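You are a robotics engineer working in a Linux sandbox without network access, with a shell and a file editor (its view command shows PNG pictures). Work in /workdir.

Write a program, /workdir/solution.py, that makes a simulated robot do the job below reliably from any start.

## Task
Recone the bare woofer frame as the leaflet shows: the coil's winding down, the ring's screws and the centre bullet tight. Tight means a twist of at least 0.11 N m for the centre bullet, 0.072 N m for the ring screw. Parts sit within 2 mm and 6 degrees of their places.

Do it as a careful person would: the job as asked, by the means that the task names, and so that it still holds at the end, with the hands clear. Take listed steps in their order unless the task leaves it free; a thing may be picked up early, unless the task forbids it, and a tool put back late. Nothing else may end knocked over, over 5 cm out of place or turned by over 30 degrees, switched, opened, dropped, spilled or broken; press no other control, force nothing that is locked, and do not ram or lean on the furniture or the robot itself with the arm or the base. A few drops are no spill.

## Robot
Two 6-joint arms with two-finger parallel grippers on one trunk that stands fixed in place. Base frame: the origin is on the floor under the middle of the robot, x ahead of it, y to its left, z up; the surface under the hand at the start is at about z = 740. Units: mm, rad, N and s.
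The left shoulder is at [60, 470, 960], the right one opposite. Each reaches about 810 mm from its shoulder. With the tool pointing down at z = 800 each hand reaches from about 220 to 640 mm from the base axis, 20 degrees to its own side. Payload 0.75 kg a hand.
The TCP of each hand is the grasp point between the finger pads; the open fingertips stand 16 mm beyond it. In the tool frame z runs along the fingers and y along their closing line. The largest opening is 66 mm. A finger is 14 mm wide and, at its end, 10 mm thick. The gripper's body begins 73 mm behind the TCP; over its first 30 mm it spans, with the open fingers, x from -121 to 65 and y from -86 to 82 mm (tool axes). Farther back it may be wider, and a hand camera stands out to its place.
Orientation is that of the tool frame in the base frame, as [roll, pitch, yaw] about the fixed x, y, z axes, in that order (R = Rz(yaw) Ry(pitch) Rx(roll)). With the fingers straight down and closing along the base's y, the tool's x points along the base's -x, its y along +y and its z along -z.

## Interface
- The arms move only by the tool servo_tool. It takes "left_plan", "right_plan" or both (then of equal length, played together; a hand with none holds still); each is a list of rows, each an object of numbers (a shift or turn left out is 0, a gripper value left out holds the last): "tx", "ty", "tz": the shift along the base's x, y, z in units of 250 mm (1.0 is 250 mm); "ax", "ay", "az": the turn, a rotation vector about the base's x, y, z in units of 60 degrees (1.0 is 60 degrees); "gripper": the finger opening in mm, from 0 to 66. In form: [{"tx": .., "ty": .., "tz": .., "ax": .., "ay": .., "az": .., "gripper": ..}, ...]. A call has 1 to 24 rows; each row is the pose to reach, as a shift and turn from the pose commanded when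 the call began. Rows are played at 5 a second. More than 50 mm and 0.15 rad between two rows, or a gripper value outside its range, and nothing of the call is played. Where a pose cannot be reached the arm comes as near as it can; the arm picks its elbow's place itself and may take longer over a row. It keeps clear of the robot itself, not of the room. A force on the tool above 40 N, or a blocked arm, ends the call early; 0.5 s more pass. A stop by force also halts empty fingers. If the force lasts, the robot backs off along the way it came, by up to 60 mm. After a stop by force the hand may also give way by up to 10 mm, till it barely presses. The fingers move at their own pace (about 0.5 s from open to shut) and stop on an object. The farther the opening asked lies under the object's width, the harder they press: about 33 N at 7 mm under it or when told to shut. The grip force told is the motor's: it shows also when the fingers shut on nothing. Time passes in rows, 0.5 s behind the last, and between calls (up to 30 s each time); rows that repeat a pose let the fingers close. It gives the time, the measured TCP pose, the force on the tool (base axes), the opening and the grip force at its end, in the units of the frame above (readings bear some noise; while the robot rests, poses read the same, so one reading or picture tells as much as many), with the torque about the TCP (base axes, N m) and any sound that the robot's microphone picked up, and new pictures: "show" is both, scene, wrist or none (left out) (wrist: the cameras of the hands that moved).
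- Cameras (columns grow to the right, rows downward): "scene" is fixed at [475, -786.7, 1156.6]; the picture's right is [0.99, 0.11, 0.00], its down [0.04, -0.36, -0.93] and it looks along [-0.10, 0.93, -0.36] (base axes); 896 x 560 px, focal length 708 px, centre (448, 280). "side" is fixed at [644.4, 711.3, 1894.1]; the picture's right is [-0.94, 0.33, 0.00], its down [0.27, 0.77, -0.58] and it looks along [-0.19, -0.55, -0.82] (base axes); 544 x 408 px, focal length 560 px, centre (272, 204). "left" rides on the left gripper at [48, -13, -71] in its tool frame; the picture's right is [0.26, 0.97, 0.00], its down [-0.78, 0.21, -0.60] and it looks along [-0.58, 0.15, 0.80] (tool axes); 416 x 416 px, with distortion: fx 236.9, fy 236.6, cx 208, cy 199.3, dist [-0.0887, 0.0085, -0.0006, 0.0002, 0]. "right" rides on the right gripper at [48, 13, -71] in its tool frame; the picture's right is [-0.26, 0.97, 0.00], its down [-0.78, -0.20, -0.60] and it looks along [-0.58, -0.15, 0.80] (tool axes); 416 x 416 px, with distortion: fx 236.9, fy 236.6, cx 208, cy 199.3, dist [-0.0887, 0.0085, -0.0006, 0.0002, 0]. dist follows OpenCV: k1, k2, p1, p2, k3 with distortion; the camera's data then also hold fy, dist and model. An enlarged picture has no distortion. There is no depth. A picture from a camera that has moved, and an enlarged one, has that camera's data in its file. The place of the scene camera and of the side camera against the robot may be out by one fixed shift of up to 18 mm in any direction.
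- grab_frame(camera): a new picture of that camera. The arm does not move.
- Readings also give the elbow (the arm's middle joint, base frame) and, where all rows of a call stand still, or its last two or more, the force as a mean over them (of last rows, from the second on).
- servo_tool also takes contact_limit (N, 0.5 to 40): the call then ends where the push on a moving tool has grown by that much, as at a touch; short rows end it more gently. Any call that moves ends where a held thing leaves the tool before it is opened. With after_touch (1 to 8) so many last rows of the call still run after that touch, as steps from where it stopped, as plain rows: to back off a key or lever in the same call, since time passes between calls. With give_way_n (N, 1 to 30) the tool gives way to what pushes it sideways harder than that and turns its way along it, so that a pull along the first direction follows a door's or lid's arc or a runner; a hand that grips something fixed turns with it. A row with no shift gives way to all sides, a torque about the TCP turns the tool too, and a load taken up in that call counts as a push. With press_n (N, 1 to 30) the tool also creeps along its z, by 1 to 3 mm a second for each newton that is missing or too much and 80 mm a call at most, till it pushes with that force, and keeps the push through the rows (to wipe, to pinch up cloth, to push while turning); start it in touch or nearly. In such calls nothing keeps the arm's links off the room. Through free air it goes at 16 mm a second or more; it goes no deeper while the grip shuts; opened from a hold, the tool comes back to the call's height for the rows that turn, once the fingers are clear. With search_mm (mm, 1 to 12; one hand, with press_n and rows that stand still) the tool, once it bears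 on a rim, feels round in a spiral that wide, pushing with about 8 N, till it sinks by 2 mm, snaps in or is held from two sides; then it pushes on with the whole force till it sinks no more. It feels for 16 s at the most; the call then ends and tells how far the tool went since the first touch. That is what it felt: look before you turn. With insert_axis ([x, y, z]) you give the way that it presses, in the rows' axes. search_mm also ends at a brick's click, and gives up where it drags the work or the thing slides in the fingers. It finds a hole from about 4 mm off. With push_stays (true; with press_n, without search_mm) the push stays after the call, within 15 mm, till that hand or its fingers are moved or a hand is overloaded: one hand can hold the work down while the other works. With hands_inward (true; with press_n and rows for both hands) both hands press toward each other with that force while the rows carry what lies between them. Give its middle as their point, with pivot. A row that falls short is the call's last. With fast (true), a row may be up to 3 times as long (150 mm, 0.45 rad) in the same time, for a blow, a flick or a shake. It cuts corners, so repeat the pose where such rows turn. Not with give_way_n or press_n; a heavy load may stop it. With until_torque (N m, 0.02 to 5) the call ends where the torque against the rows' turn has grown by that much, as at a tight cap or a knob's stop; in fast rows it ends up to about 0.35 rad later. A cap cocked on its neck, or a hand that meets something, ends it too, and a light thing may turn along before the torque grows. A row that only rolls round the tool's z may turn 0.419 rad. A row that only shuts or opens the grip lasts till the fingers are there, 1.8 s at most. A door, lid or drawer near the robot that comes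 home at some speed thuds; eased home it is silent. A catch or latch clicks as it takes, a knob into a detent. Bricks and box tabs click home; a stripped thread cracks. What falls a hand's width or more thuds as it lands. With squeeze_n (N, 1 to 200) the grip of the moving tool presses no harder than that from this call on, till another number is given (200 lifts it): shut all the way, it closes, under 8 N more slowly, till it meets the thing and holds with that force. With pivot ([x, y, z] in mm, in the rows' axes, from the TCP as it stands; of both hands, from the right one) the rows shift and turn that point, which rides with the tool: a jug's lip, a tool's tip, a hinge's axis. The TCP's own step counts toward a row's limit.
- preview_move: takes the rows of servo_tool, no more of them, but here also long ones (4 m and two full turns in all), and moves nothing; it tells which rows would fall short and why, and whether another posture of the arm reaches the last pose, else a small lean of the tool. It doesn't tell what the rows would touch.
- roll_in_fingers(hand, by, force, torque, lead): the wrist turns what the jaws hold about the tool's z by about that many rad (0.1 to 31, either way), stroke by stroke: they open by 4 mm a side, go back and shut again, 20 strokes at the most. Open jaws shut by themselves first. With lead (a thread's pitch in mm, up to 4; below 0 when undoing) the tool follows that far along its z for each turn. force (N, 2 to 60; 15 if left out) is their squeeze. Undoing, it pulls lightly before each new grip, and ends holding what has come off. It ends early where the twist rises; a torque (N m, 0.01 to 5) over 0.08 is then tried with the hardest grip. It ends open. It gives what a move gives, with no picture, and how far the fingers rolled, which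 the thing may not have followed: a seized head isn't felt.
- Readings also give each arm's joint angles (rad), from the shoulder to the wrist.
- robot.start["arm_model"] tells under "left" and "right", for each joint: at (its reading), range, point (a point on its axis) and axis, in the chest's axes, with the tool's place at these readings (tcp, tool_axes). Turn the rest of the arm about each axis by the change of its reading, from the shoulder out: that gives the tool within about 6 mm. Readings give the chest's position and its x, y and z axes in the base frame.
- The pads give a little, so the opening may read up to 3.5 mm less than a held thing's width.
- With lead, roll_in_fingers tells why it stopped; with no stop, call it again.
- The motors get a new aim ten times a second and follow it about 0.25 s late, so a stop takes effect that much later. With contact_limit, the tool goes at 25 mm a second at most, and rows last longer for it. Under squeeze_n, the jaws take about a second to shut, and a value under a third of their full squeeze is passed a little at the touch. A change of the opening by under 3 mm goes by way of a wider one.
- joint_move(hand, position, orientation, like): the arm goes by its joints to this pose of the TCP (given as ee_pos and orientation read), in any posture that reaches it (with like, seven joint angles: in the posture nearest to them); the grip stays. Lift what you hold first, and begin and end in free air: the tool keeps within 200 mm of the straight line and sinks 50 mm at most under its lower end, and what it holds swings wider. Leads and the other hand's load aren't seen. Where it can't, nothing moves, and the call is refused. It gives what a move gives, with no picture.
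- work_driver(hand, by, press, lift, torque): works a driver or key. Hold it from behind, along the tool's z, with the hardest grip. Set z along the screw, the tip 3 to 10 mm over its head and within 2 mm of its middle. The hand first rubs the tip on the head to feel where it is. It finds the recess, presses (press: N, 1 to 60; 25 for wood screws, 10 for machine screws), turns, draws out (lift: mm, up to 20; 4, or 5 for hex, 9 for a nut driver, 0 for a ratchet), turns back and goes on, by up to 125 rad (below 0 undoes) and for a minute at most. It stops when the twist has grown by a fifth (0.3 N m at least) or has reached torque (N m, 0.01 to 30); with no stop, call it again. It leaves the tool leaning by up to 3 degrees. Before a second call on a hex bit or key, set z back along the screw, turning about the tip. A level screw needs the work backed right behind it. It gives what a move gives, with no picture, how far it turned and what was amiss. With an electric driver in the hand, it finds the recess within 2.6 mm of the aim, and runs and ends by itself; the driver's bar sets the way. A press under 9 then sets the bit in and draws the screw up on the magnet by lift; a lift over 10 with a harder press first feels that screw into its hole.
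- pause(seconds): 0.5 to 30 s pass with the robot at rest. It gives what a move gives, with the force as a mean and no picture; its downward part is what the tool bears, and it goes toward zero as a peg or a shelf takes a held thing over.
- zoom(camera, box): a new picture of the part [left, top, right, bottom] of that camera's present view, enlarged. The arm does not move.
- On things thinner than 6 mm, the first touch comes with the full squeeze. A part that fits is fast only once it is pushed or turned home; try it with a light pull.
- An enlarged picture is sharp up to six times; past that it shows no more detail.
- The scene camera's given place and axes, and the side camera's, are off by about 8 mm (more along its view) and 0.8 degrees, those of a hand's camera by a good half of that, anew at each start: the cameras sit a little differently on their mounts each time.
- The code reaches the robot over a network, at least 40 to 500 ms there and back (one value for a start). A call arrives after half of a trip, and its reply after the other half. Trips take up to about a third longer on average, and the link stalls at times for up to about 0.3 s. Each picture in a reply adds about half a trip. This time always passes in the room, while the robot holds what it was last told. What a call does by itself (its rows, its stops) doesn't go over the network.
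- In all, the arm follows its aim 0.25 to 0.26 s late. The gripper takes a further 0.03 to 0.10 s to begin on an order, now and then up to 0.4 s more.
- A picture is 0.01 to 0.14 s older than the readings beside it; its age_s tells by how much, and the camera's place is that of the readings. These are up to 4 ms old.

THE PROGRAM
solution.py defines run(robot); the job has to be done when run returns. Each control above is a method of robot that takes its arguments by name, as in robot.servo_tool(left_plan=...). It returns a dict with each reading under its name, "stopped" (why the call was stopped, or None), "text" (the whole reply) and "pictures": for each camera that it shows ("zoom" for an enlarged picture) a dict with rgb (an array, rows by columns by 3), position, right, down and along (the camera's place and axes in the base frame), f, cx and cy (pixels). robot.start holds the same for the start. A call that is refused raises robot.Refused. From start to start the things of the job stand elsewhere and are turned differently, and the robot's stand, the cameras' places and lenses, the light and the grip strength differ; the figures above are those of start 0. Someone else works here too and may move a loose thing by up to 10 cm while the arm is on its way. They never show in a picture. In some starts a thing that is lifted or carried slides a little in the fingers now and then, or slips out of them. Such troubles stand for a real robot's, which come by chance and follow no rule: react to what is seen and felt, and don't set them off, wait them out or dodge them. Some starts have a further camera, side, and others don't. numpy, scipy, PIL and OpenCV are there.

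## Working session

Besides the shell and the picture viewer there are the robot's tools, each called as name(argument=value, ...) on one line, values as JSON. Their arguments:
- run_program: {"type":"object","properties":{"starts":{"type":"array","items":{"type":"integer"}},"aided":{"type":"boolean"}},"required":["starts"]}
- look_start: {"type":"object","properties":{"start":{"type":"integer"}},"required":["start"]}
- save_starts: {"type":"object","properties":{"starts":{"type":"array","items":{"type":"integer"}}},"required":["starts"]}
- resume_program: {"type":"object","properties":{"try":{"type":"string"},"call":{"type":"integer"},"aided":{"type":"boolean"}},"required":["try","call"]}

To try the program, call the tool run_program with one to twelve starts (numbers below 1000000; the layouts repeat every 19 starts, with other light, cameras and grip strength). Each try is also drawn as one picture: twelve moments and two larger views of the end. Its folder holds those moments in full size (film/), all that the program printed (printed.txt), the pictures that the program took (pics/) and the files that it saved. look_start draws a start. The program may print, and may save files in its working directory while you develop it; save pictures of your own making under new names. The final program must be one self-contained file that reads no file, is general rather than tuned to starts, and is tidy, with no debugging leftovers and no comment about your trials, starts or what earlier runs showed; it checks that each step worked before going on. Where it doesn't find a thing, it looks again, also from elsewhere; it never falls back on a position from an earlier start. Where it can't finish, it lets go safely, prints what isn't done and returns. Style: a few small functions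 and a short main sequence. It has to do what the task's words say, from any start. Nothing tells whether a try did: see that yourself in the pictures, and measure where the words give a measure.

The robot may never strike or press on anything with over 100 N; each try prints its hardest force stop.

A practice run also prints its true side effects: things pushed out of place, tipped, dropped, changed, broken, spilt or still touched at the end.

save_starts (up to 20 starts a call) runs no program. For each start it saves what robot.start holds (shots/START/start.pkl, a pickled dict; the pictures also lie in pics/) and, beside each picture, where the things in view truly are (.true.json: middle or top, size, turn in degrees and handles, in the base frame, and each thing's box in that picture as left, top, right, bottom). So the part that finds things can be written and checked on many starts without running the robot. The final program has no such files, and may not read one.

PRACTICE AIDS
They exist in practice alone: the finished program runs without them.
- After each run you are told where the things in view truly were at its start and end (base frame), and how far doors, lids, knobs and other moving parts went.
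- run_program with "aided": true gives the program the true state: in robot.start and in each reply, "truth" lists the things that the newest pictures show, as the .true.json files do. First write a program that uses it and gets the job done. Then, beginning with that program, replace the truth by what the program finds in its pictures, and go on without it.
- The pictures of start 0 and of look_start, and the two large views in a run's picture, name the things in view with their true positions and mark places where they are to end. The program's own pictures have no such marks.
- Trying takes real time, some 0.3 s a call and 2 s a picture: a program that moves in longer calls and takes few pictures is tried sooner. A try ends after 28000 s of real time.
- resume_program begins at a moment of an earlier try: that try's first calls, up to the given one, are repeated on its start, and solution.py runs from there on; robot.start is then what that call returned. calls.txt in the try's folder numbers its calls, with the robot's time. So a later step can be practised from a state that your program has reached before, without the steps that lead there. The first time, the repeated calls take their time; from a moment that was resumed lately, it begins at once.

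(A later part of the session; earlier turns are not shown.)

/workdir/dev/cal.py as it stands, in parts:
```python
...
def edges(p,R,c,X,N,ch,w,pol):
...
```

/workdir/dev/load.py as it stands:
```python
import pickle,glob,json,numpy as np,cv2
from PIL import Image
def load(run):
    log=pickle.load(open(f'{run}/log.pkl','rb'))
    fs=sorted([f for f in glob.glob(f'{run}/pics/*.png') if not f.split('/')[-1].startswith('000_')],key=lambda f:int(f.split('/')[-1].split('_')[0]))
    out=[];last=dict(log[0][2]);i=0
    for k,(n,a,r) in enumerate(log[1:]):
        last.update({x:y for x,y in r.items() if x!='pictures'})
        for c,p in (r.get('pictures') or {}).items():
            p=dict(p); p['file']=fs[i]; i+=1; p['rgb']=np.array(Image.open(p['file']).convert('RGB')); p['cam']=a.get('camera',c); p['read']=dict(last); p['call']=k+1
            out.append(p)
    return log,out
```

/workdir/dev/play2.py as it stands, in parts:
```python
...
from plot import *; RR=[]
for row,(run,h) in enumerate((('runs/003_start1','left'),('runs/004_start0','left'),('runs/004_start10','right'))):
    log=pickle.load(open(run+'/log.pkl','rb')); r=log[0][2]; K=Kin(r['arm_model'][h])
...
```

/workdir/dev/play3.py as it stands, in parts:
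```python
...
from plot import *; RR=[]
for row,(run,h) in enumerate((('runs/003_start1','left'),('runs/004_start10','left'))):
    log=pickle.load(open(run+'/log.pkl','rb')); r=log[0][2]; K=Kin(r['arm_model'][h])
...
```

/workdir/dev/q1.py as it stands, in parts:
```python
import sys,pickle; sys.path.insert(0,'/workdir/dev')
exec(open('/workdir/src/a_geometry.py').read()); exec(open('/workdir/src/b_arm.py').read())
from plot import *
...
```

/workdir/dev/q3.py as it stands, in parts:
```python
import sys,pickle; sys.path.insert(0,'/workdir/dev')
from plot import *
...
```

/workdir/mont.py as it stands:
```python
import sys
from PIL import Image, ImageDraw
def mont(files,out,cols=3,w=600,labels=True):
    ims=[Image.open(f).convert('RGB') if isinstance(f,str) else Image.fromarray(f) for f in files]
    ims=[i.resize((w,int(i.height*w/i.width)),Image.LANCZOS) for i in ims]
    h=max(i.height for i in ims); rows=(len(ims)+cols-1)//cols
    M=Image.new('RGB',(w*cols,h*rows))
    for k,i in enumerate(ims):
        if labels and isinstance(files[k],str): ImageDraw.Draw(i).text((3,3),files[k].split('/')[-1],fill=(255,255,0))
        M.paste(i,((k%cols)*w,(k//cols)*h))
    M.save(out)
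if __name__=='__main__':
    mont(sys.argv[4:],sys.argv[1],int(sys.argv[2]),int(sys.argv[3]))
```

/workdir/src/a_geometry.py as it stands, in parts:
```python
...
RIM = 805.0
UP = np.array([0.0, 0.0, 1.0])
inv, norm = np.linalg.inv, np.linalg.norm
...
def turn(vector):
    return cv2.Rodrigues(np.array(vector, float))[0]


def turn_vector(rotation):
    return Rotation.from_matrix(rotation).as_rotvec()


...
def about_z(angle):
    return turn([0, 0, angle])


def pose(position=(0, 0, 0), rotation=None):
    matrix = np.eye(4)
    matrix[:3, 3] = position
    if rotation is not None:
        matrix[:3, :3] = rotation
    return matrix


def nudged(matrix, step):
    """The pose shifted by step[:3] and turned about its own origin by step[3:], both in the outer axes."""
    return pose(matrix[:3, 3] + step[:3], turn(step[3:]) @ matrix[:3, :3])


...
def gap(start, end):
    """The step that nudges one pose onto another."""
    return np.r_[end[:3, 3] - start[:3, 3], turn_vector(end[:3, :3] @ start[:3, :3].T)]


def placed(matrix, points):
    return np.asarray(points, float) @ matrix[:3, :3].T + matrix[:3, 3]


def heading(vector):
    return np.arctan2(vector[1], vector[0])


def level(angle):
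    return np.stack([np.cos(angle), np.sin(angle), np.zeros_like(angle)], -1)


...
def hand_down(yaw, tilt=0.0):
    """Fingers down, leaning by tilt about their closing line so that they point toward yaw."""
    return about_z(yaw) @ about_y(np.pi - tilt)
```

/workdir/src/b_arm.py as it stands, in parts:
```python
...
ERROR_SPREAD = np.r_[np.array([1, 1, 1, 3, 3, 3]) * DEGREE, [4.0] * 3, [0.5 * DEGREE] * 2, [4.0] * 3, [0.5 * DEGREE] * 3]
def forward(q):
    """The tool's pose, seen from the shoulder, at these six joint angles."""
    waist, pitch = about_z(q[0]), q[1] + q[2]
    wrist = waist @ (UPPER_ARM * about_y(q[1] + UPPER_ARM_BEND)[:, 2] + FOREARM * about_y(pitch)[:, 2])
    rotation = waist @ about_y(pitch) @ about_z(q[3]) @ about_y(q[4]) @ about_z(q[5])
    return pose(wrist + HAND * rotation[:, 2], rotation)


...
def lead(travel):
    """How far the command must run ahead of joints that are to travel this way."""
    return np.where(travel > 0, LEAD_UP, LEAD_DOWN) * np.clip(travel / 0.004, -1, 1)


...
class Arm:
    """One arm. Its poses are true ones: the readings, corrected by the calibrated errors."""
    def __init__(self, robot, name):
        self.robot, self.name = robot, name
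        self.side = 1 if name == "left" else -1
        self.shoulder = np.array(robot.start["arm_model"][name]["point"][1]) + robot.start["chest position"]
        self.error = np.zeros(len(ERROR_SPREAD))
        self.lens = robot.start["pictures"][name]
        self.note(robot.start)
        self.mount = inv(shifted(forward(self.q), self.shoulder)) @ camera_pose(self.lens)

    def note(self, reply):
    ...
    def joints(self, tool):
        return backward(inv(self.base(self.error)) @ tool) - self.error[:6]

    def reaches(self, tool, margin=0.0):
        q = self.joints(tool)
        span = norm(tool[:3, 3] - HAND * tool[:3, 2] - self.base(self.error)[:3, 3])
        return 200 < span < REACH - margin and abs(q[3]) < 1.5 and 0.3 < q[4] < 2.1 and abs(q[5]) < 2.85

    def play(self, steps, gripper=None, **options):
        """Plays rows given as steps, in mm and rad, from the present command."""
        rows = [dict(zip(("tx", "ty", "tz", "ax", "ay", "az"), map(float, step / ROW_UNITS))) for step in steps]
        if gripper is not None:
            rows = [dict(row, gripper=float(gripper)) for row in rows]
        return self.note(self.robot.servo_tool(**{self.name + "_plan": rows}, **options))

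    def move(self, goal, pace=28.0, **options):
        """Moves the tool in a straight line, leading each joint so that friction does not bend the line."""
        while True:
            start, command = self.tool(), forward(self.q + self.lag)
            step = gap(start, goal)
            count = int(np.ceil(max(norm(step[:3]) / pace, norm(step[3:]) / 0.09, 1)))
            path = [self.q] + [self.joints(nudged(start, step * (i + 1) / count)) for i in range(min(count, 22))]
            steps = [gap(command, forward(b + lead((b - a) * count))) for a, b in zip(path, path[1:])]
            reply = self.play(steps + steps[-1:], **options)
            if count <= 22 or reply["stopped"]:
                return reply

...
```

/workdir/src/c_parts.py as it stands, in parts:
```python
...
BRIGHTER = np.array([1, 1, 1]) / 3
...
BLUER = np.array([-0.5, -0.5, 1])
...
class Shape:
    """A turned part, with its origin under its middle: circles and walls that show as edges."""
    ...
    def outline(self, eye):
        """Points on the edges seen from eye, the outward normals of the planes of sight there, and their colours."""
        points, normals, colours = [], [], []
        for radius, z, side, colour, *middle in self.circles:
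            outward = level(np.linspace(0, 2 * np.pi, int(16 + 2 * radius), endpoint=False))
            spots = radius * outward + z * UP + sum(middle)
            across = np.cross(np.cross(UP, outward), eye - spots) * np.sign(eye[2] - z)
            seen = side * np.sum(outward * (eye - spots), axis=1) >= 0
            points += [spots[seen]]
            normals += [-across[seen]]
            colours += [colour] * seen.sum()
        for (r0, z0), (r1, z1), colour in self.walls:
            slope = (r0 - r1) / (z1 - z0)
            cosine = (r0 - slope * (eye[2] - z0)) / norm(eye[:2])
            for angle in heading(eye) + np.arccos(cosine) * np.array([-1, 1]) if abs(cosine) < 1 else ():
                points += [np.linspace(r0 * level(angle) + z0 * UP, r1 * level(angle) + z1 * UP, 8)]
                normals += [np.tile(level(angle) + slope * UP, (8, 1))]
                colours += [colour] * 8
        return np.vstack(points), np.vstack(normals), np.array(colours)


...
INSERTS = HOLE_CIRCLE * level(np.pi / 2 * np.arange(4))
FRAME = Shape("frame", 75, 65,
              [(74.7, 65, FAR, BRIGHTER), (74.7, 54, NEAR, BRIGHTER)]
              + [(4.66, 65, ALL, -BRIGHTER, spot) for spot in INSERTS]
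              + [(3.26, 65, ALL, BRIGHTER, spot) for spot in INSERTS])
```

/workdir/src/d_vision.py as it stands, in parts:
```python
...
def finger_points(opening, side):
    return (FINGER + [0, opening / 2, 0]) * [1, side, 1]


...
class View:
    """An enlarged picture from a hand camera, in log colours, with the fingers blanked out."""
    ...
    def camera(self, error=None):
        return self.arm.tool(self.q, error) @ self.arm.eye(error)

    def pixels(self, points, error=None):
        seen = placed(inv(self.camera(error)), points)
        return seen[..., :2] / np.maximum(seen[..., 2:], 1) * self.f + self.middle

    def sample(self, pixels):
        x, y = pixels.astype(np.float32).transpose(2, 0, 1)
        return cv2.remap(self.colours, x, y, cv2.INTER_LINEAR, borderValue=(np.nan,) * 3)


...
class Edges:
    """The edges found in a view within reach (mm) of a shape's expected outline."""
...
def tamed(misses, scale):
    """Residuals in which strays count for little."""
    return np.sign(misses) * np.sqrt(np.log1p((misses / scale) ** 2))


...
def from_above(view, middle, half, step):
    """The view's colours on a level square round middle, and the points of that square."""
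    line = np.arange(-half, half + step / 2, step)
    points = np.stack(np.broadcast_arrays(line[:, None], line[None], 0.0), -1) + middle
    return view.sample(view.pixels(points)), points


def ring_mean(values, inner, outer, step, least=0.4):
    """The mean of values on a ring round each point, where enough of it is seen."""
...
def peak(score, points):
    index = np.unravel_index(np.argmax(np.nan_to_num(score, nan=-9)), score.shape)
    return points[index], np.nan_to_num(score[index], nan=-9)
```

```bash
cd /workdir; python3 - <<'E'
s=open('src/b_arm.py').read()
i=s.index('    def move(')
s=s[:i]+'''    def follow(self, path, **options):
        """Plays a path of joint angles, leading each joint so that friction does not bend it."""
        for first in range(0, len(path), 22):
            part, command = [self.q] + path[first:first + 22], forward(self.q + self.lag)
            steps = [gap(command, forward(b + lead((b - a) * len(path)))) for a, b in zip(part, part[1:])]
            if self.play(steps + steps[-1:], **options)["stopped"]:
                return False
        return True

    def line(self, goal, pace=25.0):
        start = self.tool()
        step = gap(start, goal)
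        count = int(max(norm(step[:3]) / pace, norm(step[3:]) / 0.09)) + 1
        return [self.joints(nudged(start, step * (i + 1) / count)) for i in range(count)]

    def arc(self, goal, start=None):
        start, end = self.q if start is None else self.joints(start), self.joints(goal)
        poses = [forward(q) for q in np.linspace(start, end, 9)]
        steps = np.array([gap(a, b) for a, b in zip(poses, poses[1:])])
        count = int(8 * max(norm(steps[:, :3], axis=1).max() / 28, norm(steps[:, 3:], axis=1).max() / 0.11)) + 1
        return list(np.linspace(start, end, count + 1)[1:])

    def move(self, goal, pace=25.0, **options):
        return self.follow(self.line(goal, pace), **options)

    def correct(self, goal, gain=0.5, **options):
        """Adds to the command what is still missing: all of it along the vertical, a share of it sideways."""
        step = gap(forward(self.q), forward(self.joints(goal))) * [gain, gain, 1, 0.3, 0.3, 0.3]
        return self.play([step / 2, step], **options)

    def grip(self, opening, **options):
        return self.play([np.zeros(6)] * 2, gripper=opening, **options)
'''
open('src/b_arm.py','w').write(s)
E
cat > src/e_calibrate.py <<'E'


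# ---------------------------------------------------------------- calibration

def sight_frame(view, near, half):
    """The frame's pose in one view, searched within half of near, and the share of its outline found."""
    colours, points = from_above(view, [near[0, 3], near[1, 3], RIM], half + 90, 2.0)
    light = colours @ BRIGHTER
    middle, _ = peak(ring_mean(light, 78, 86, 2.0) - ring_mean(light, 63, 73, 2.0), points)
    loose = [10, 10, 15, 0.08, 0.08, 0.1]
    at, _ = fit(RIM_ONLY, pose(middle - 65 * UP, near[:3, :3]), [view], loose, reaches=(8, 4, 2))
    angles = np.radians(np.arange(-45, 315))
    band = np.arange(63.0, 74)[:, None, None] * level(angles) + 65 * UP
    brass = np.nan_to_num(view.sample(view.pixels(placed(at, band))) @ -BLUER, nan=-1)
    brass = np.maximum(brass - np.median(brass[brass > -1]) - 0.1, 0).sum(axis=0).reshape(4, 90).sum(axis=0)
    twist = angles[np.argmax(sum(np.roll(brass, shift) for shift in range(-4, 5)))]
    return fit(FRAME, at @ pose(rotation=about_z(twist)), [view], loose, reaches=(3, 2, 1, 0.5))


def aimed(arm, target, rotation, distance):
    """The tool pose of this rotation whose camera sees target at this distance, just past the fingertips."""
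    eye = arm.eye()
    sight = eye[:3, 3] + distance * (eye[:3, 2] + 0.1 * eye[:3, 1])
    return pose(target - rotation @ sight, rotation)


def viewpoints(arm, target, count, lowest, distances):
    """Poses that look at target and differ as much as they can in the arm's joint angles."""
    chance, options = np.random.default_rng(0), []
    for _ in range(1500):
        yaw, lean = heading(target - arm.shoulder) + chance.uniform(-2.6, 2.6), chance.uniform(-0.55, 0.55, 2)
        tool = aimed(arm, target, turn([*lean, 0]) @ hand_down(yaw), chance.uniform(*distances))
        steep = (tool @ arm.eye())[2, 2] < -0.72
        if steep and tool[2, 3] > lowest and 230 < tool[0, 3] < 540 and arm.reaches(tool, 15):
            options.append(tool)
    angles, chosen = np.array([arm.joints(tool) for tool in options]) * [2, 2, 2, 1, 1.5, 1], [0]
    while len(chosen) < min(count, len(options)):
        chosen.append(np.argmax(norm(angles[:, None] - angles[chosen], axis=2).min(axis=1)))
    return [options[i] for i in sorted(chosen, key=lambda i: angles[i, 5])] if options else []


def adjust(arm, sightings, frame):
    """Sets the arm's errors so that all its sightings show one level frame; returns that frame's pose."""
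    def unpack(free):
        return free[:-3] * ERROR_SPREAD, nudged(frame, np.r_[free[-3:-1] * 20, 0, 0, 0, free[-1] * 0.2])

    def misses(free, scale):
        error, at = unpack(free)
        return np.concatenate([free] + [tamed(edges.misses(at, error), scale) for edges in sightings])

    free = np.r_[arm.error / ERROR_SPREAD, 0, 0, 0]
    for scale in (20, 2, 0.7):
        free = least_squares(misses, free, args=(scale,), max_nfev=8).x
    arm.error, frame = unpack(free)
    return frame
E
cat >> src/c_parts.py <<'E'
RIM_ONLY = Shape("frame", 75, 65, FRAME.circles[:2])
E
cat > dev/lib.py <<'E'
# offline use of the library
import sys,pickle,glob,json; sys.path.insert(0,'/workdir/dev'); sys.path.insert(0,'/workdir')
for f in sorted(glob.glob('/workdir/src/[a-y]_*.py')): exec(compile(open(f).read(),f,'exec'))
from load import load
from mont import mont
np.set_printoptions(precision=2,suppress=True,linewidth=200)
class Fake:
    def __init__(s,log):
        s.start=dict(log[0][2]); s.start['pictures']={c:dict(p,rgb=np.zeros((416,416,3),np.uint8)) for c,p in s.start['pictures'].items()}
    def zoom(s,**k): return {'pictures':{'zoom':s.next}}
def replay(run):
    log,P=load(run); R=Fake(log); arms={n:Arm(R,n) for n in('left','right')}; V=[]
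    for p in P:
        if p['cam'] in arms and 'dist' not in p:
            R.next=p; a=arms[p['cam']]; a.note(p['read']); v=View(a,[0]*4); v.call=p['call']; v.opening=a.opening; v.file=p['file']; V.append(v)
    return log,arms,V
def truth(log,name): return [t for t in log[0][2]['truth'] if name in t['name']]
def draw(v,shape=None,at=None,k=2,edges=True):
    im=cv2.resize(v.rgb,None,fx=k,fy=k,interpolation=cv2.INTER_CUBIC); m=cv2.resize(np.isnan(v.colours[...,0]).astype(np.uint8),None,fx=k,fy=k)
    cv2.drawContours(im,cv2.findContours(m,0,1)[0],-1,(255,0,255),1)
    if shape is not None:
        P,_,_=shape.outline((inv(at)@v.camera())[:3,3])
        for u in v.pixels(placed(at,P)): cv2.circle(im,tuple(np.round((u+.5)*k-.5).astype(int).tolist()),1,(0,255,255),-1)
        if edges:
            for u in Edges(v,shape,at,.5).found: cv2.circle(im,tuple(np.round((u+.5)*k-.5).astype(int).tolist()),1,(255,0,0),-1)
    return im
E
cat > dev/q4.py <<'E'
exec(open('/workdir/dev/lib.py').read())
import time
log,arms,V=replay('runs/004_start0'); t=truth(log,'woofer')[0]
F=pose(t['centre'][:2]+[740]); ims=[]
for n,a in arms.items():
    S=[];fr=F
    for v in [v for v in V if v.arm is a][:34:3]:
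        t0=time.time(); at,q=sight_frame(v,fr,50); print(n,round(q,2),at[:3,3],np.degrees(turn_vector(at[:3,:3])),round(time.time()-t0,1))
        if n=='left': ims.append(draw(v,FRAME,at,1))
        if q>.5:
            S.append(Edges(v,FRAME,at,.5))
            if len(S)==1: fr=pose(F[:3,3],about_z(heading(at[:3,0])))
    t0=time.time(); fr=adjust(a,S,fr); print(fr[:3,3],np.degrees(heading(fr[:3,0])),np.degrees(a.error[:6]),a.error[6:9],a.error[11:14],[round(float(np.median(abs(e.misses(fr)))),2) for e in S],time.time()-t0)
mont(ims,'v/a.png',4,416)
E
python3 dev/q4.py
```

```text
left 0.17 [347.64  19.91 751.11] [  5.7    0.11 -44.27] 0.6
left 0.22 [366.29 -33.56 735.85] [  7.34   1.35 -33.87] 0.5
left 0.11 [360.   -38.58 727.37] [  0.88   8.34 -37.86] 0.6
left 0.21 [357.92 -37.39 720.35] [ -7.33  -5.44 -10.96] 0.4
left 0.23 [368.33 -46.81 713.74] [  3.39  -1.15 -36.93] 0.5
left 0.19 [364.13 -41.34 729.7 ] [  3.05  -2.23 -36.93] 0.4
left 0.26 [362.04 -39.42 728.55] [  3.15   5.68 -38.26] 0.5
left 0.25 [364.46 -54.03 716.13] [-11.18   4.82  31.8 ] 0.4
left 0.25 [363.92 -51.13 717.8 ] [-11.07  -4.2   28.69] 0.5
left 0.25 [362.04 -50.64 718.93] [-12.36   4.34  30.61] 0.5
left 0.28 [382.82 -64.87 703.26] [ -3.76  -4.34 -34.54] 0.5
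left 0.25 [358.07 -39.14 722.56] [-13.15  10.51 -21.37] 0.4
[360. -36. 740.] 0.0 [0. 0. 0. 0. 0. 0.] [0. 0. 0.] [0. 0. 0.] [] 0.007314205169677734
right 0.14 [355.66 -37.61 728.19] [ -3.84  -4.39 -41.52] 0.4
right 0.14 [349.09 -27.16 734.21] [ -1.94  11.17 -37.33] 0.5
right 0.14 [361.54 -44.87 741.69] [ -1.35  -1.18 -27.29] 0.4
right 0.15 [352.82 -21.47 725.39] [  5.08   7.57 -39.9 ] 0.4
right 0.32 [376.98  -0.56 698.18] [  5.21   0.13 -42.28] 0.4
right 0.2 [358.91 -29.56 729.15] [  1.91   3.58 -26.23] 0.4
right 0.16 [358.47 -25.12 729.44] [  2.96   2.07 -40.13] 0.4
right 0.2 [363.62 -26.68 707.68] [  1.78   3.16 -44.59] 0.4
right 0.1 [358.4  -28.56 729.91] [  3.23   2.96 -28.58] 0.4
right 0.28 [369.09 -10.59 707.08] [  4.2   -1.23 -41.03] 0.4
right 0.17 [358.38 -36.81 723.61] [ -4.13   2.03 -43.63] 0.4
right 0.24 [358.76 -41.07 729.51] [  3.17   6.41 -19.29] 0.4
[360. -36. 740.] 0.0 [0. 0. 0. 0. 0. 0.] [0. 0. 0.] [0. 0. 0.] [] 0.007431745529174805
```

View /workdir/v/a.png

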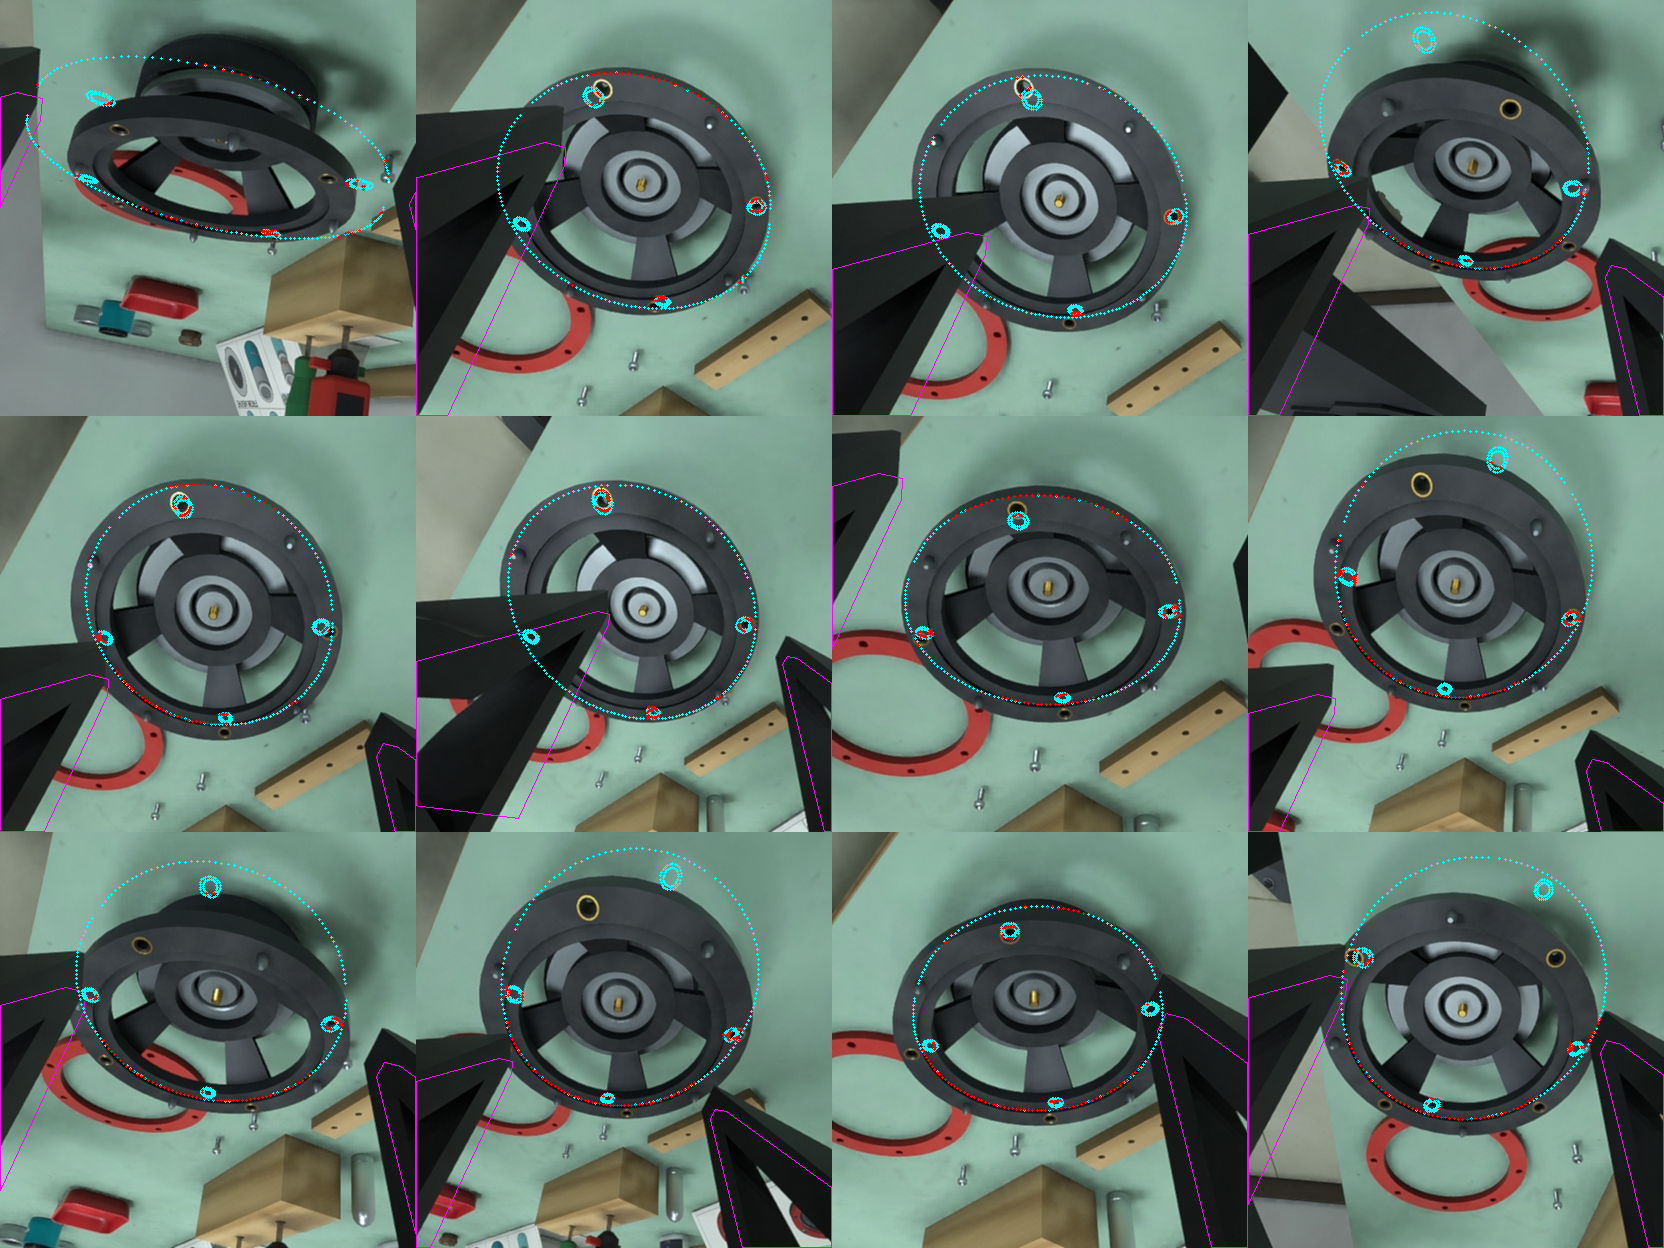

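```bash
cd /workdir; sed -i 's/normals += \[-across\[seen\]\]/normals += [across[seen]]/' src/c_parts.py; python3 dev/q4.py
```

```text
left 0.25 [356.85 -32.46 727.72] [-2.5  -0.68 34.04] 0.5
left 0.82 [365.28 -41.53 735.94] [  0.14  -1.35 -37.37] 0.3
left 0.76 [365.55 -42.35 734.97] [  0.08  -1.38 -37.15] 0.3
left 0.3 [366.69 -32.28 734.06] [  2.99  -7.46 -34.7 ] 0.4
left 0.76 [363.13 -43.67 736.6 ] [ -0.21  -1.09 -37.39] 0.7
left 0.83 [361.6  -42.04 734.74] [  0.11  -1.38 -37.39] 0.3
left 0.84 [365.2  -40.77 737.43] [ -0.08  -1.33 -37.36] 0.3
left 0.49 [362.88 -40.15 732.51] [  4.9    0.4  -36.87] 0.5
left 0.26 [352.62 -20.52 746.17] [  7.84  -4.36 -35.79] 0.5
left 0.5 [360.61 -40.24 732.72] [  4.15   0.28 -37.13] 0.5
left 0.45 [358.56 -48.48 730.86] [ -4.19   2.93 -37.99] 0.5
left 0.46 [366.4  -33.57 731.66] [  6.75  -1.86 -35.39] 0.5
[357.84 -35.61 740.  ] -39.23202125606026 [ 0.06  0.71  0.48 -0.99  0.74  2.12] [ 0.09 -0.02  0.7 ] [ 0.07  6.41 -5.18] [0.21, 0.23, 0.18, 0.24, 0.21] 1.1734066009521484
right 0.41 [357.23 -44.8  734.33] [ -5.71  -6.11 -39.4 ] 0.5
right 0.75 [355.2  -31.84 737.03] [  0.3    0.79 -39.89] 0.3
right 0.88 [356.23 -32.46 734.21] [ -0.02   0.93 -39.74] 0.3
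right 0.93 [356.42 -29.92 737.16] [  0.2    1.05 -39.87] 0.3
right 0.33 [363.99 -34.48 730.23] [ -0.16  -6.69 -41.02] 0.4
right 0.31 [364.99 -32.7  733.35] [ -0.18  -4.55 -40.83] 0.4
right 0.84 [356.28 -29.17 737.04] [  0.13   0.93 -39.65] 0.3
right 0.36 [356.43 -40.51 727.87] [ -5.79  -3.03 -40.06] 0.5
right 0.28 [364.67 -34.99 732.4 ] [ -1.25  -5.68 -41.57] 0.5
right 0.52 [360.76 -35.37 731.68] [ -2.99  -2.22 -41.06] 0.5
right 0.39 [354.48 -40.06 731.01] [ -5.79  -1.9  -39.68] 0.4
right 0.34 [360.84 -37.59 732.14] [ -2.41  -3.79 -41.65] 0.4
[362.79 -38.36 740.  ] -38.79335393639063 [ 0.07  0.   -0.16 -1.24 -0.08 -0.72] [-0.11  0.09 -2.14] [ 0.8  -5.82 -5.76] [0.21, 0.16, 0.19, 0.16, 0.27] 1.0488812923431396
```

View /workdir/v/a.png

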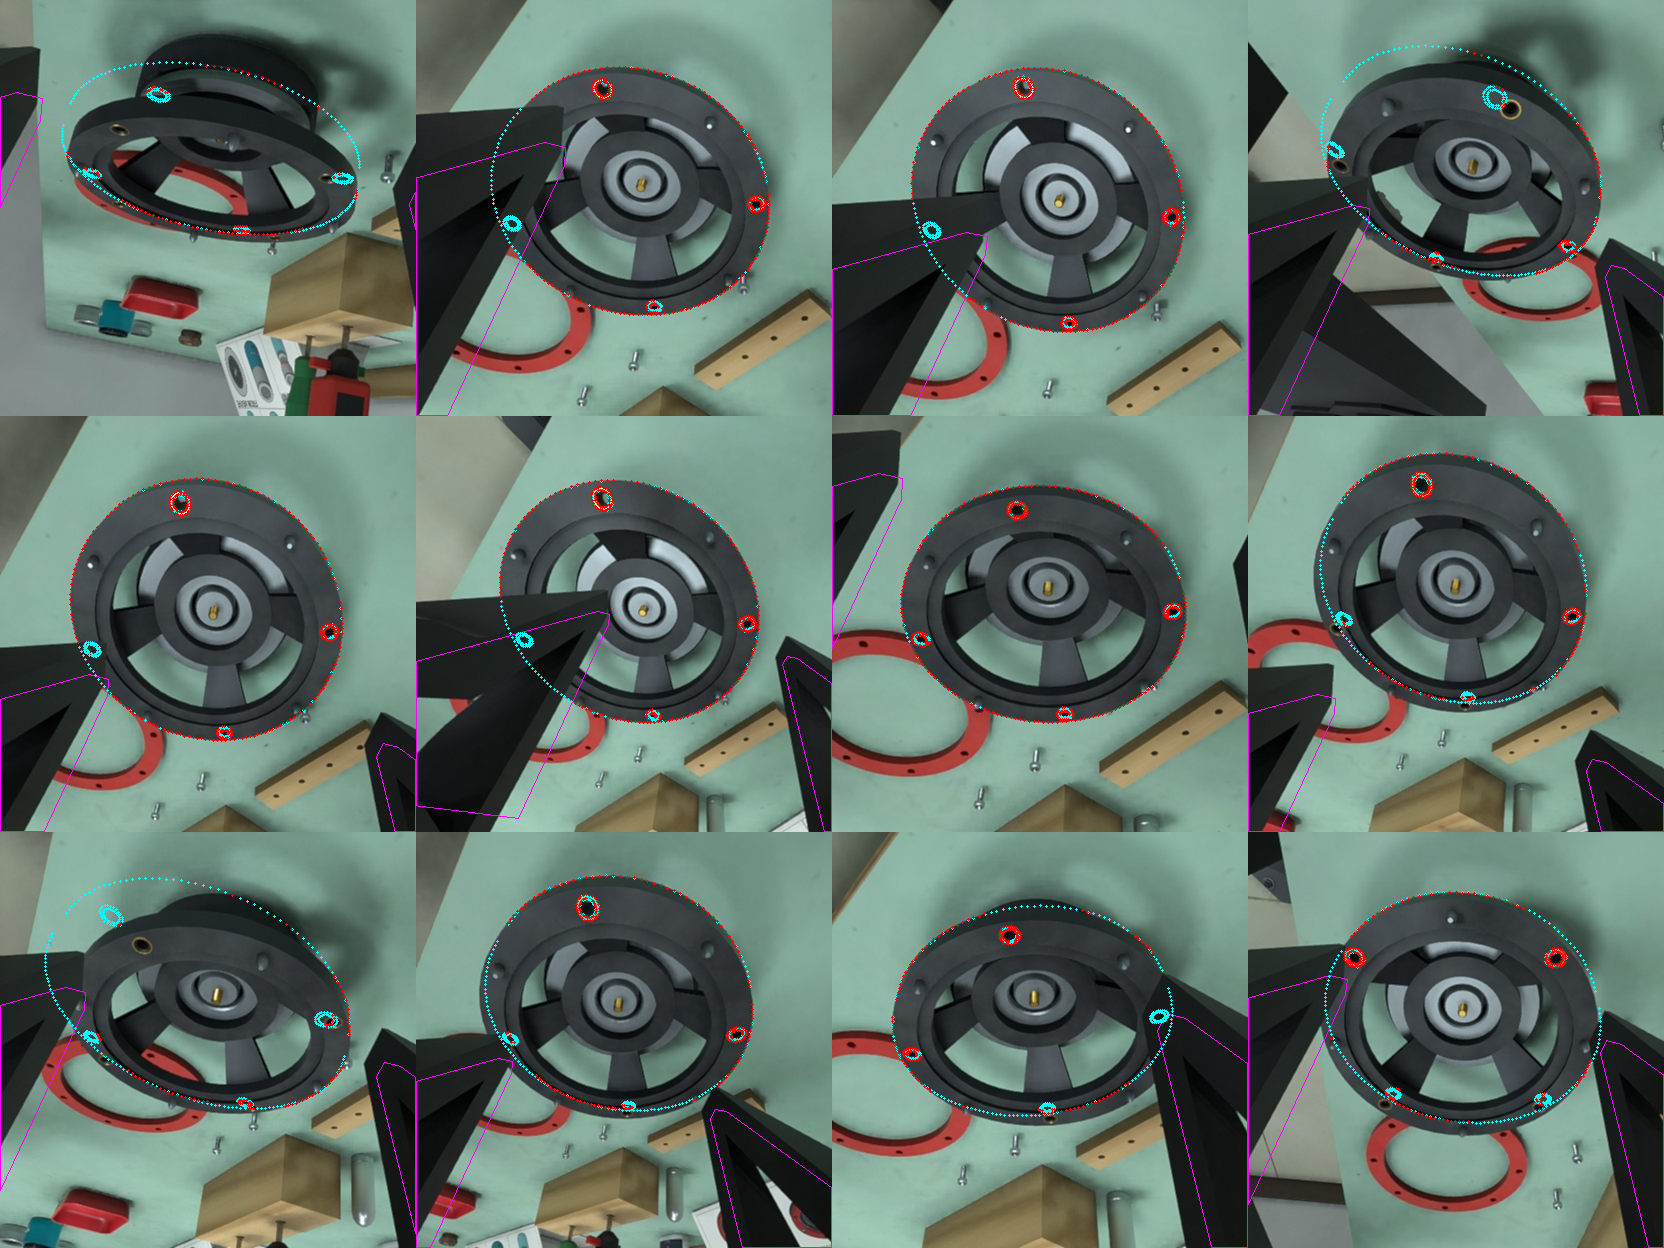

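```bash
cd /workdir; python3 - <<'E'
s=open('src/e_calibrate.py').read()
i=s.index('def sight_frame'); j=s.index('def aimed')
s=s[:i]+'''def sight_frame(view, near, half):
    """The frame's pose in one view, found by its brass inserts within half of near, and the share of its outline seen."""
    colours, points = from_above(view, [near[0, 3], near[1, 3], RIM], half + 78, 1.0)
    brass, light = np.maximum(colours @ -BLUER, 0), colours @ BRIGHTER
    spots = np.clip(np.nan_to_num(ring_mean(brass, 0, 5, 1.0) - 2 * ring_mean(brass, 6, 8, 1.0)), 0, 0.1)
    spots, rim = cv2.blur(spots, (5, 5)), np.nan_to_num(ring_mean(light, 79, 86, 1.0) - ring_mean(light, 63, 73, 1.0))
    finds = []
    for yaw in heading(near[:3, 0]) + np.radians(np.arange(-45, 45, 2)):
        score = sum(np.roll(spots, -spot[:2].round().astype(int), axis=(0, 1)) for spot in INSERTS @ about_z(yaw).T)
        finds.append((*peak(score + 0.2 * rim, points), yaw))
    middle, _, yaw = max(finds, key=lambda find: find[1])
    return fit(FRAME, pose(middle - 65 * UP, about_z(yaw)), [view], [3, 3, 6, 0.02, 0.02, 0.03], reaches=(4, 3, 2, 1, 0.5))


'''+s[j:]
open('src/e_calibrate.py','w').write(s)
s=open('src/c_parts.py').read().replace('RIM_ONLY = Shape("frame", 75, 65, FRAME.circles[:2])\n','')
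open('src/c_parts.py','w').write(s)
E
python3 dev/q4.py; sed 's/004_start0/004_start10/' dev/q4.py > /tmp/q.py; python3 /tmp/q.py
```

```text
left 0.2 [356.71 -16.28 736.86] [  1.48   0.8  -42.19] 0.5
left 0.81 [365.25 -41.51 735.97] [  0.15  -1.32 -37.37] 0.3
left 0.76 [365.53 -42.35 734.98] [  0.07  -1.36 -37.15] 0.4
left 0.27 [361.36 -34.62 734.81] [ -1.65  -1.04 -36.81] 0.5
left 0.76 [363.12 -43.66 736.6 ] [ -0.21  -1.08 -37.38] 0.4
left 0.83 [361.6  -42.04 734.74] [  0.11  -1.37 -37.39] 0.3
left 0.84 [365.17 -40.74 737.46] [ -0.08  -1.31 -37.36] 0.3
left 0.83 [361.04 -45.94 738.28] [ -0.67  -0.71 -37.68] 0.3
left 0.72 [360.92 -42.88 737.08] [ -0.19  -0.57 -37.69] 0.4
left 0.71 [359.27 -45.23 737.4 ] [ -0.58  -0.74 -37.71] 0.3
left 0.71 [362.4  -42.86 738.4 ] [ -0.58  -0.95 -37.51] 0.4
left 0.74 [362.48 -41.03 734.6 ] [  0.18  -1.28 -37.29] 0.3
[354.77 -38.39 740.  ] -39.02781670434533 [ 0.16  0.72  0.1  -1.18  0.84  2.01] [ 0.21  0.1  -0.87] [ 0.2   1.58 -6.12] [0.33, 0.24, 0.2, 0.23, 0.22, 0.21, 0.22, 0.2, 0.18, 0.19] 1.6197845935821533
right 0.9 [352.12 -35.8  738.05] [  0.36   1.28 -39.7 ] 0.3
right 0.75 [355.21 -31.84 737.03] [  0.3    0.79 -39.9 ] 0.4
right 0.89 [356.24 -32.46 734.21] [ -0.02   0.93 -39.74] 0.4
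right 0.92 [356.43 -29.91 737.15] [  0.2    1.04 -39.87] 0.3
right 0.73 [356.44 -31.95 737.41] [  0.34   0.9  -39.97] 0.4
right 0.73 [359.74 -30.57 738.8 ] [  0.51   1.07 -40.13] 0.4
right 0.85 [356.29 -29.16 737.03] [  0.14   0.92 -39.65] 0.3
right 0.75 [353.07 -33.23 735.67] [  0.21   0.99 -39.86] 0.3
right 0.58 [358.97 -30.84 738.45] [  0.48   0.99 -40.09] 0.3
right 0.74 [357.03 -32.   737.42] [  0.35   0.87 -40.12] 0.3
right 0.85 [354.02 -32.55 736.08] [  0.27   0.93 -39.9 ] 0.3
right 0.76 [357.07 -33.45 736.96] [  0.25   0.96 -40.22] 0.3
[363.33 -37.94 740.  ] -39.01995210714159 [ 0.08 -0.31 -0.1  -1.25 -0.08 -0.49] [-0.13  0.08 -1.26] [-0.01 -5.49 -3.4 ] [0.16, 0.37, 0.23, 0.2, 0.23, 0.28, 0.17, 0.19, 0.25, 0.22, 0.29, 0.21] 1.9328017234802246
left 0.14 [386.24  82.16 740.51] [-0.93  0.66 34.35] 0.4
left 0.45 [348.62  22.84 737.75] [ -0.13   3.32 -39.42] 0.4
left 0.32 [345.93  31.1  735.3 ] [ -1.56   1.61 -41.83] 0.4
left 0.73 [348.87  18.35 743.55] [ -3.89   4.01 -40.33] 0.3
left 0.3 [353.46  30.57 739.52] [ -0.23   2.28 -39.2 ] 0.4
left 0.81 [349.63  20.33 738.53] [ -3.56   4.08 -40.14] 0.4
left 0.27 [357.65  34.35 735.51] [ -4.24   1.99 -40.29] 0.4
left 0.33 [364.52  29.5  736.88] [  0.09   1.34 -35.39] 0.5
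left 0.38 [354.08  33.74 743.58] [ -1.79   2.49 -40.16] 0.5
left 0.86 [345.46  23.8  737.47] [ -3.41   4.45 -40.83] 0.4
left 0.68 [355.53  19.91 740.79] [ -3.54   3.79 -39.78] 0.4
left 0.26 [346.91  35.7  738.11] [ -5.44   3.14 -42.02] 0.5
[382.62  28.13 740.  ] -41.35804577722339 [-0.19 -0.04  0.55  4.21 -2.05 -0.02] [-0.22 -0.24 -0.58] [-4.08  1.08 -3.42] [0.17, 0.19, 0.22, 0.21] 1.024099349975586
right 0.85 [382.74  36.95 743.2 ] [  1.06  -2.56 -38.95] 0.4
right 0.79 [380.28  31.95 743.03] [  0.66  -3.1  -39.08] 0.4
right 0.5 [376.25  45.43 735.39] [  0.86   2.46 -37.92] 0.5
right 0.78 [377.4   37.02 741.95] [  0.92  -1.83 -38.59] 0.4
right 0.92 [383.59  30.9  735.36] [  1.08  -1.66 -38.94] 0.4
right 0.83 [381.42  33.77 741.3 ] [  0.93  -2.59 -38.92] 0.4
right 0.91 [385.26  38.17 739.87] [  1.34  -2.11 -38.96] 0.3
right 0.91 [383.54  35.16 736.31] [  1.24  -1.64 -39.05] 0.4
right 0.74 [379.65  41.54 739.04] [  1.39  -1.39 -38.96] 0.3
right 0.81 [378.83  36.09 740.27] [  1.17  -2.09 -38.76] 0.4
right 0.86 [381.9   34.6  739.39] [  1.11  -2.24 -38.84] 0.4
right 0.44 [377.47  39.89 740.38] [  0.48   0.15 -38.63] 0.5
[372.04  25.   740.  ] -41.79666261322593 [-0.13  0.59 -0.34  0.83  1.66  2.58] [ 0.19 -0.11 -4.22] [ 3.59 -0.03 -5.75] [0.2, 0.31, 0.24, 0.21, 0.21, 0.37, 0.2, 0.33, 0.23, 0.19] 1.9800329208374023
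```

```bash
cd /workdir; cat > dev/q4.py <<'E'
exec(open('/workdir/dev/lib.py').read())
import time
ims=[]
for run in ('runs/004_start0','runs/004_start10'):
  log,arms,V=replay(run); t=truth(log,'woofer')[0]
  for n,a in arms.items():
    fr=pose(t['centre'][:2]+[740]); S=[];Q=[]
    VV=[v for v in V if v.arm is a][:34]
    for k,v in enumerate(VV):
        at,q=sight_frame(v,fr,50 if not S else 15); Q.append(round(float(q),2))
        if q>.62:
            S.append(Edges(v,FRAME,at,.5))
            if len(S)==1: fr=pose(fr[:3,3],about_z(heading(at[:3,0])))
            if len(S) in (1,2,4,8): fr=adjust(a,S,fr)
    fr=adjust(a,S,fr); print(Q); print(fr[:3,3],np.degrees(heading(fr[:3,0])),np.degrees(a.error[:6]),a.error[6:9],a.error[11:14],np.degrees(a.error[14:]),np.mean([np.median(abs(e.misses(fr))) for e in S]))
    # free scale and focal length
    def m(x):
        at=nudged(fr,np.r_[x[17:19],0,0,0,x[19]/100])@pose([0,0,65])@np.diag([1+x[20]/100]*3+[1])@pose([0,0,-65]); out=[x[:17]]
        for e in S:
            u=e.view.pixels(placed(at,e.points),x[:17]*ERROR_SPREAD); u=e.view.middle+(u-e.view.middle)*(1+x[21]/100)
            out.append(tamed(((u-e.found)*e.normals).sum(1),.7))
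        return np.concatenate(out)
    x=least_squares(m,np.r_[a.error/ERROR_SPREAD,np.zeros(5)],max_nfev=10).x; print('   scale%, f%',x[20:],(x[:17]*ERROR_SPREAD)[11:14])
    v=VV[12]; im=draw(v,FRAME,fr,2)
    for s in(-1,1):
        for u in v.pixels(placed(v.tool(),finger_points(v.opening,s))): cv2.circle(im,tuple(np.round(u*2+.5).astype(int).tolist()),3,(255,255,0),-1)
    ims.append(im)
mont(ims,'v/a.png',2,832)
E
python3 dev/q4.py
```

```text
[0.2, 0.53, 0.77, 0.82, 0.74, 0.79, 0.76, 0.81, 0.82, 0.72, 0.57, 0.81, 0.76, 0.85, 0.78, 0.83, 0.77, 0.78, 0.84, 0.69, 0.71, 0.82, 0.81, 0.79, 0.72, 0.73, 0.68, 0.71, 0.82, 0.73, 0.71, 0.71, 0.8, 0.74]
[352.79 -39.14 740.  ] -39.17190857661989 [-0.    0.49  0.02 -1.18  0.98  1.99] [-0.   -0.02 -1.39] [ 0.4   1.38 -6.31] [0.02 0.1  0.03] 0.2951234213590171
   scale%, f% [-0.1   0.05] [ 0.37  1.38 -6.44]
[0.9, 0.85, 0.81, 0.75, 0.65, 0.88, 0.88, 0.87, 0.78, 0.93, 0.77, 0.75, 0.74, 0.75, 0.75, 0.73, 0.88, 0.72, 0.85, 0.77, 0.9, 0.76, 0.76, 0.77, 0.57, 0.88, 0.89, 0.74, 0.83, 0.83, 0.85, 0.81, 0.65, 0.76]
[364.14 -38.4  740.  ] -39.11644446503343 [ 0.01 -0.24 -0.15 -1.28 -0.07 -0.46] [ 0.   -0.01 -1.38] [-0.02 -5.57 -3.83] [-0.16  0.31  0.06] 0.26974341517995426
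   scale%, f% [ 0.04 -0.19] [-0.16 -5.59 -3.37]
[0.14, 0.39, 0.44, 0.45, 0.82, 0.74, 0.73, 0.72, 0.8, 0.73, 0.15, 0.63, 0.77, 0.83, 0.85, 0.82, 0.81, 0.72, 0.73, 0.77, 0.61, 0.72, 0.71, 0.71, 0.65, 0.8, 0.72, 0.85, 0.72, 0.67, 0.67, 0.67, 0.74, 0.61]
[388.61  33.1  740.  ] -40.67247642729708 [-0.04  0.21  0.87  4.29 -1.97 -0.51] [-0.05 -0.05  0.89] [-4.74  6.22 -1.36] [-0.7  -0.2  -0.08] 0.3755864125646601
   scale%, f% [ 0.23 -0.22] [-4.79  6.24 -1.12]
[0.85, 0.95, 0.87, 0.8, 0.91, 0.74, 0.8, 0.71, 0.86, 0.77, 0.92, 0.83, 0.92, 0.84, 0.84, 0.83, 0.89, 0.85, 0.91, 0.94, 0.84, 0.9, 0.91, 0.91, 0.74, 0.89, 0.89, 0.8, 0.87, 0.86, 0.85, 0.84, 0.88, 0.79]
[370.46  24.83 740.  ] -41.7614064371339 [-0.    0.01 -0.22  0.79  1.66  2.65] [-0.01 -0.01 -1.89] [ 4.29 -0.15 -5.02] [-0.06  0.27  0.09] 0.3052208987166668
   scale%, f% [ 0.52 -0.23] [ 4.44 -0.08 -4.19]
```

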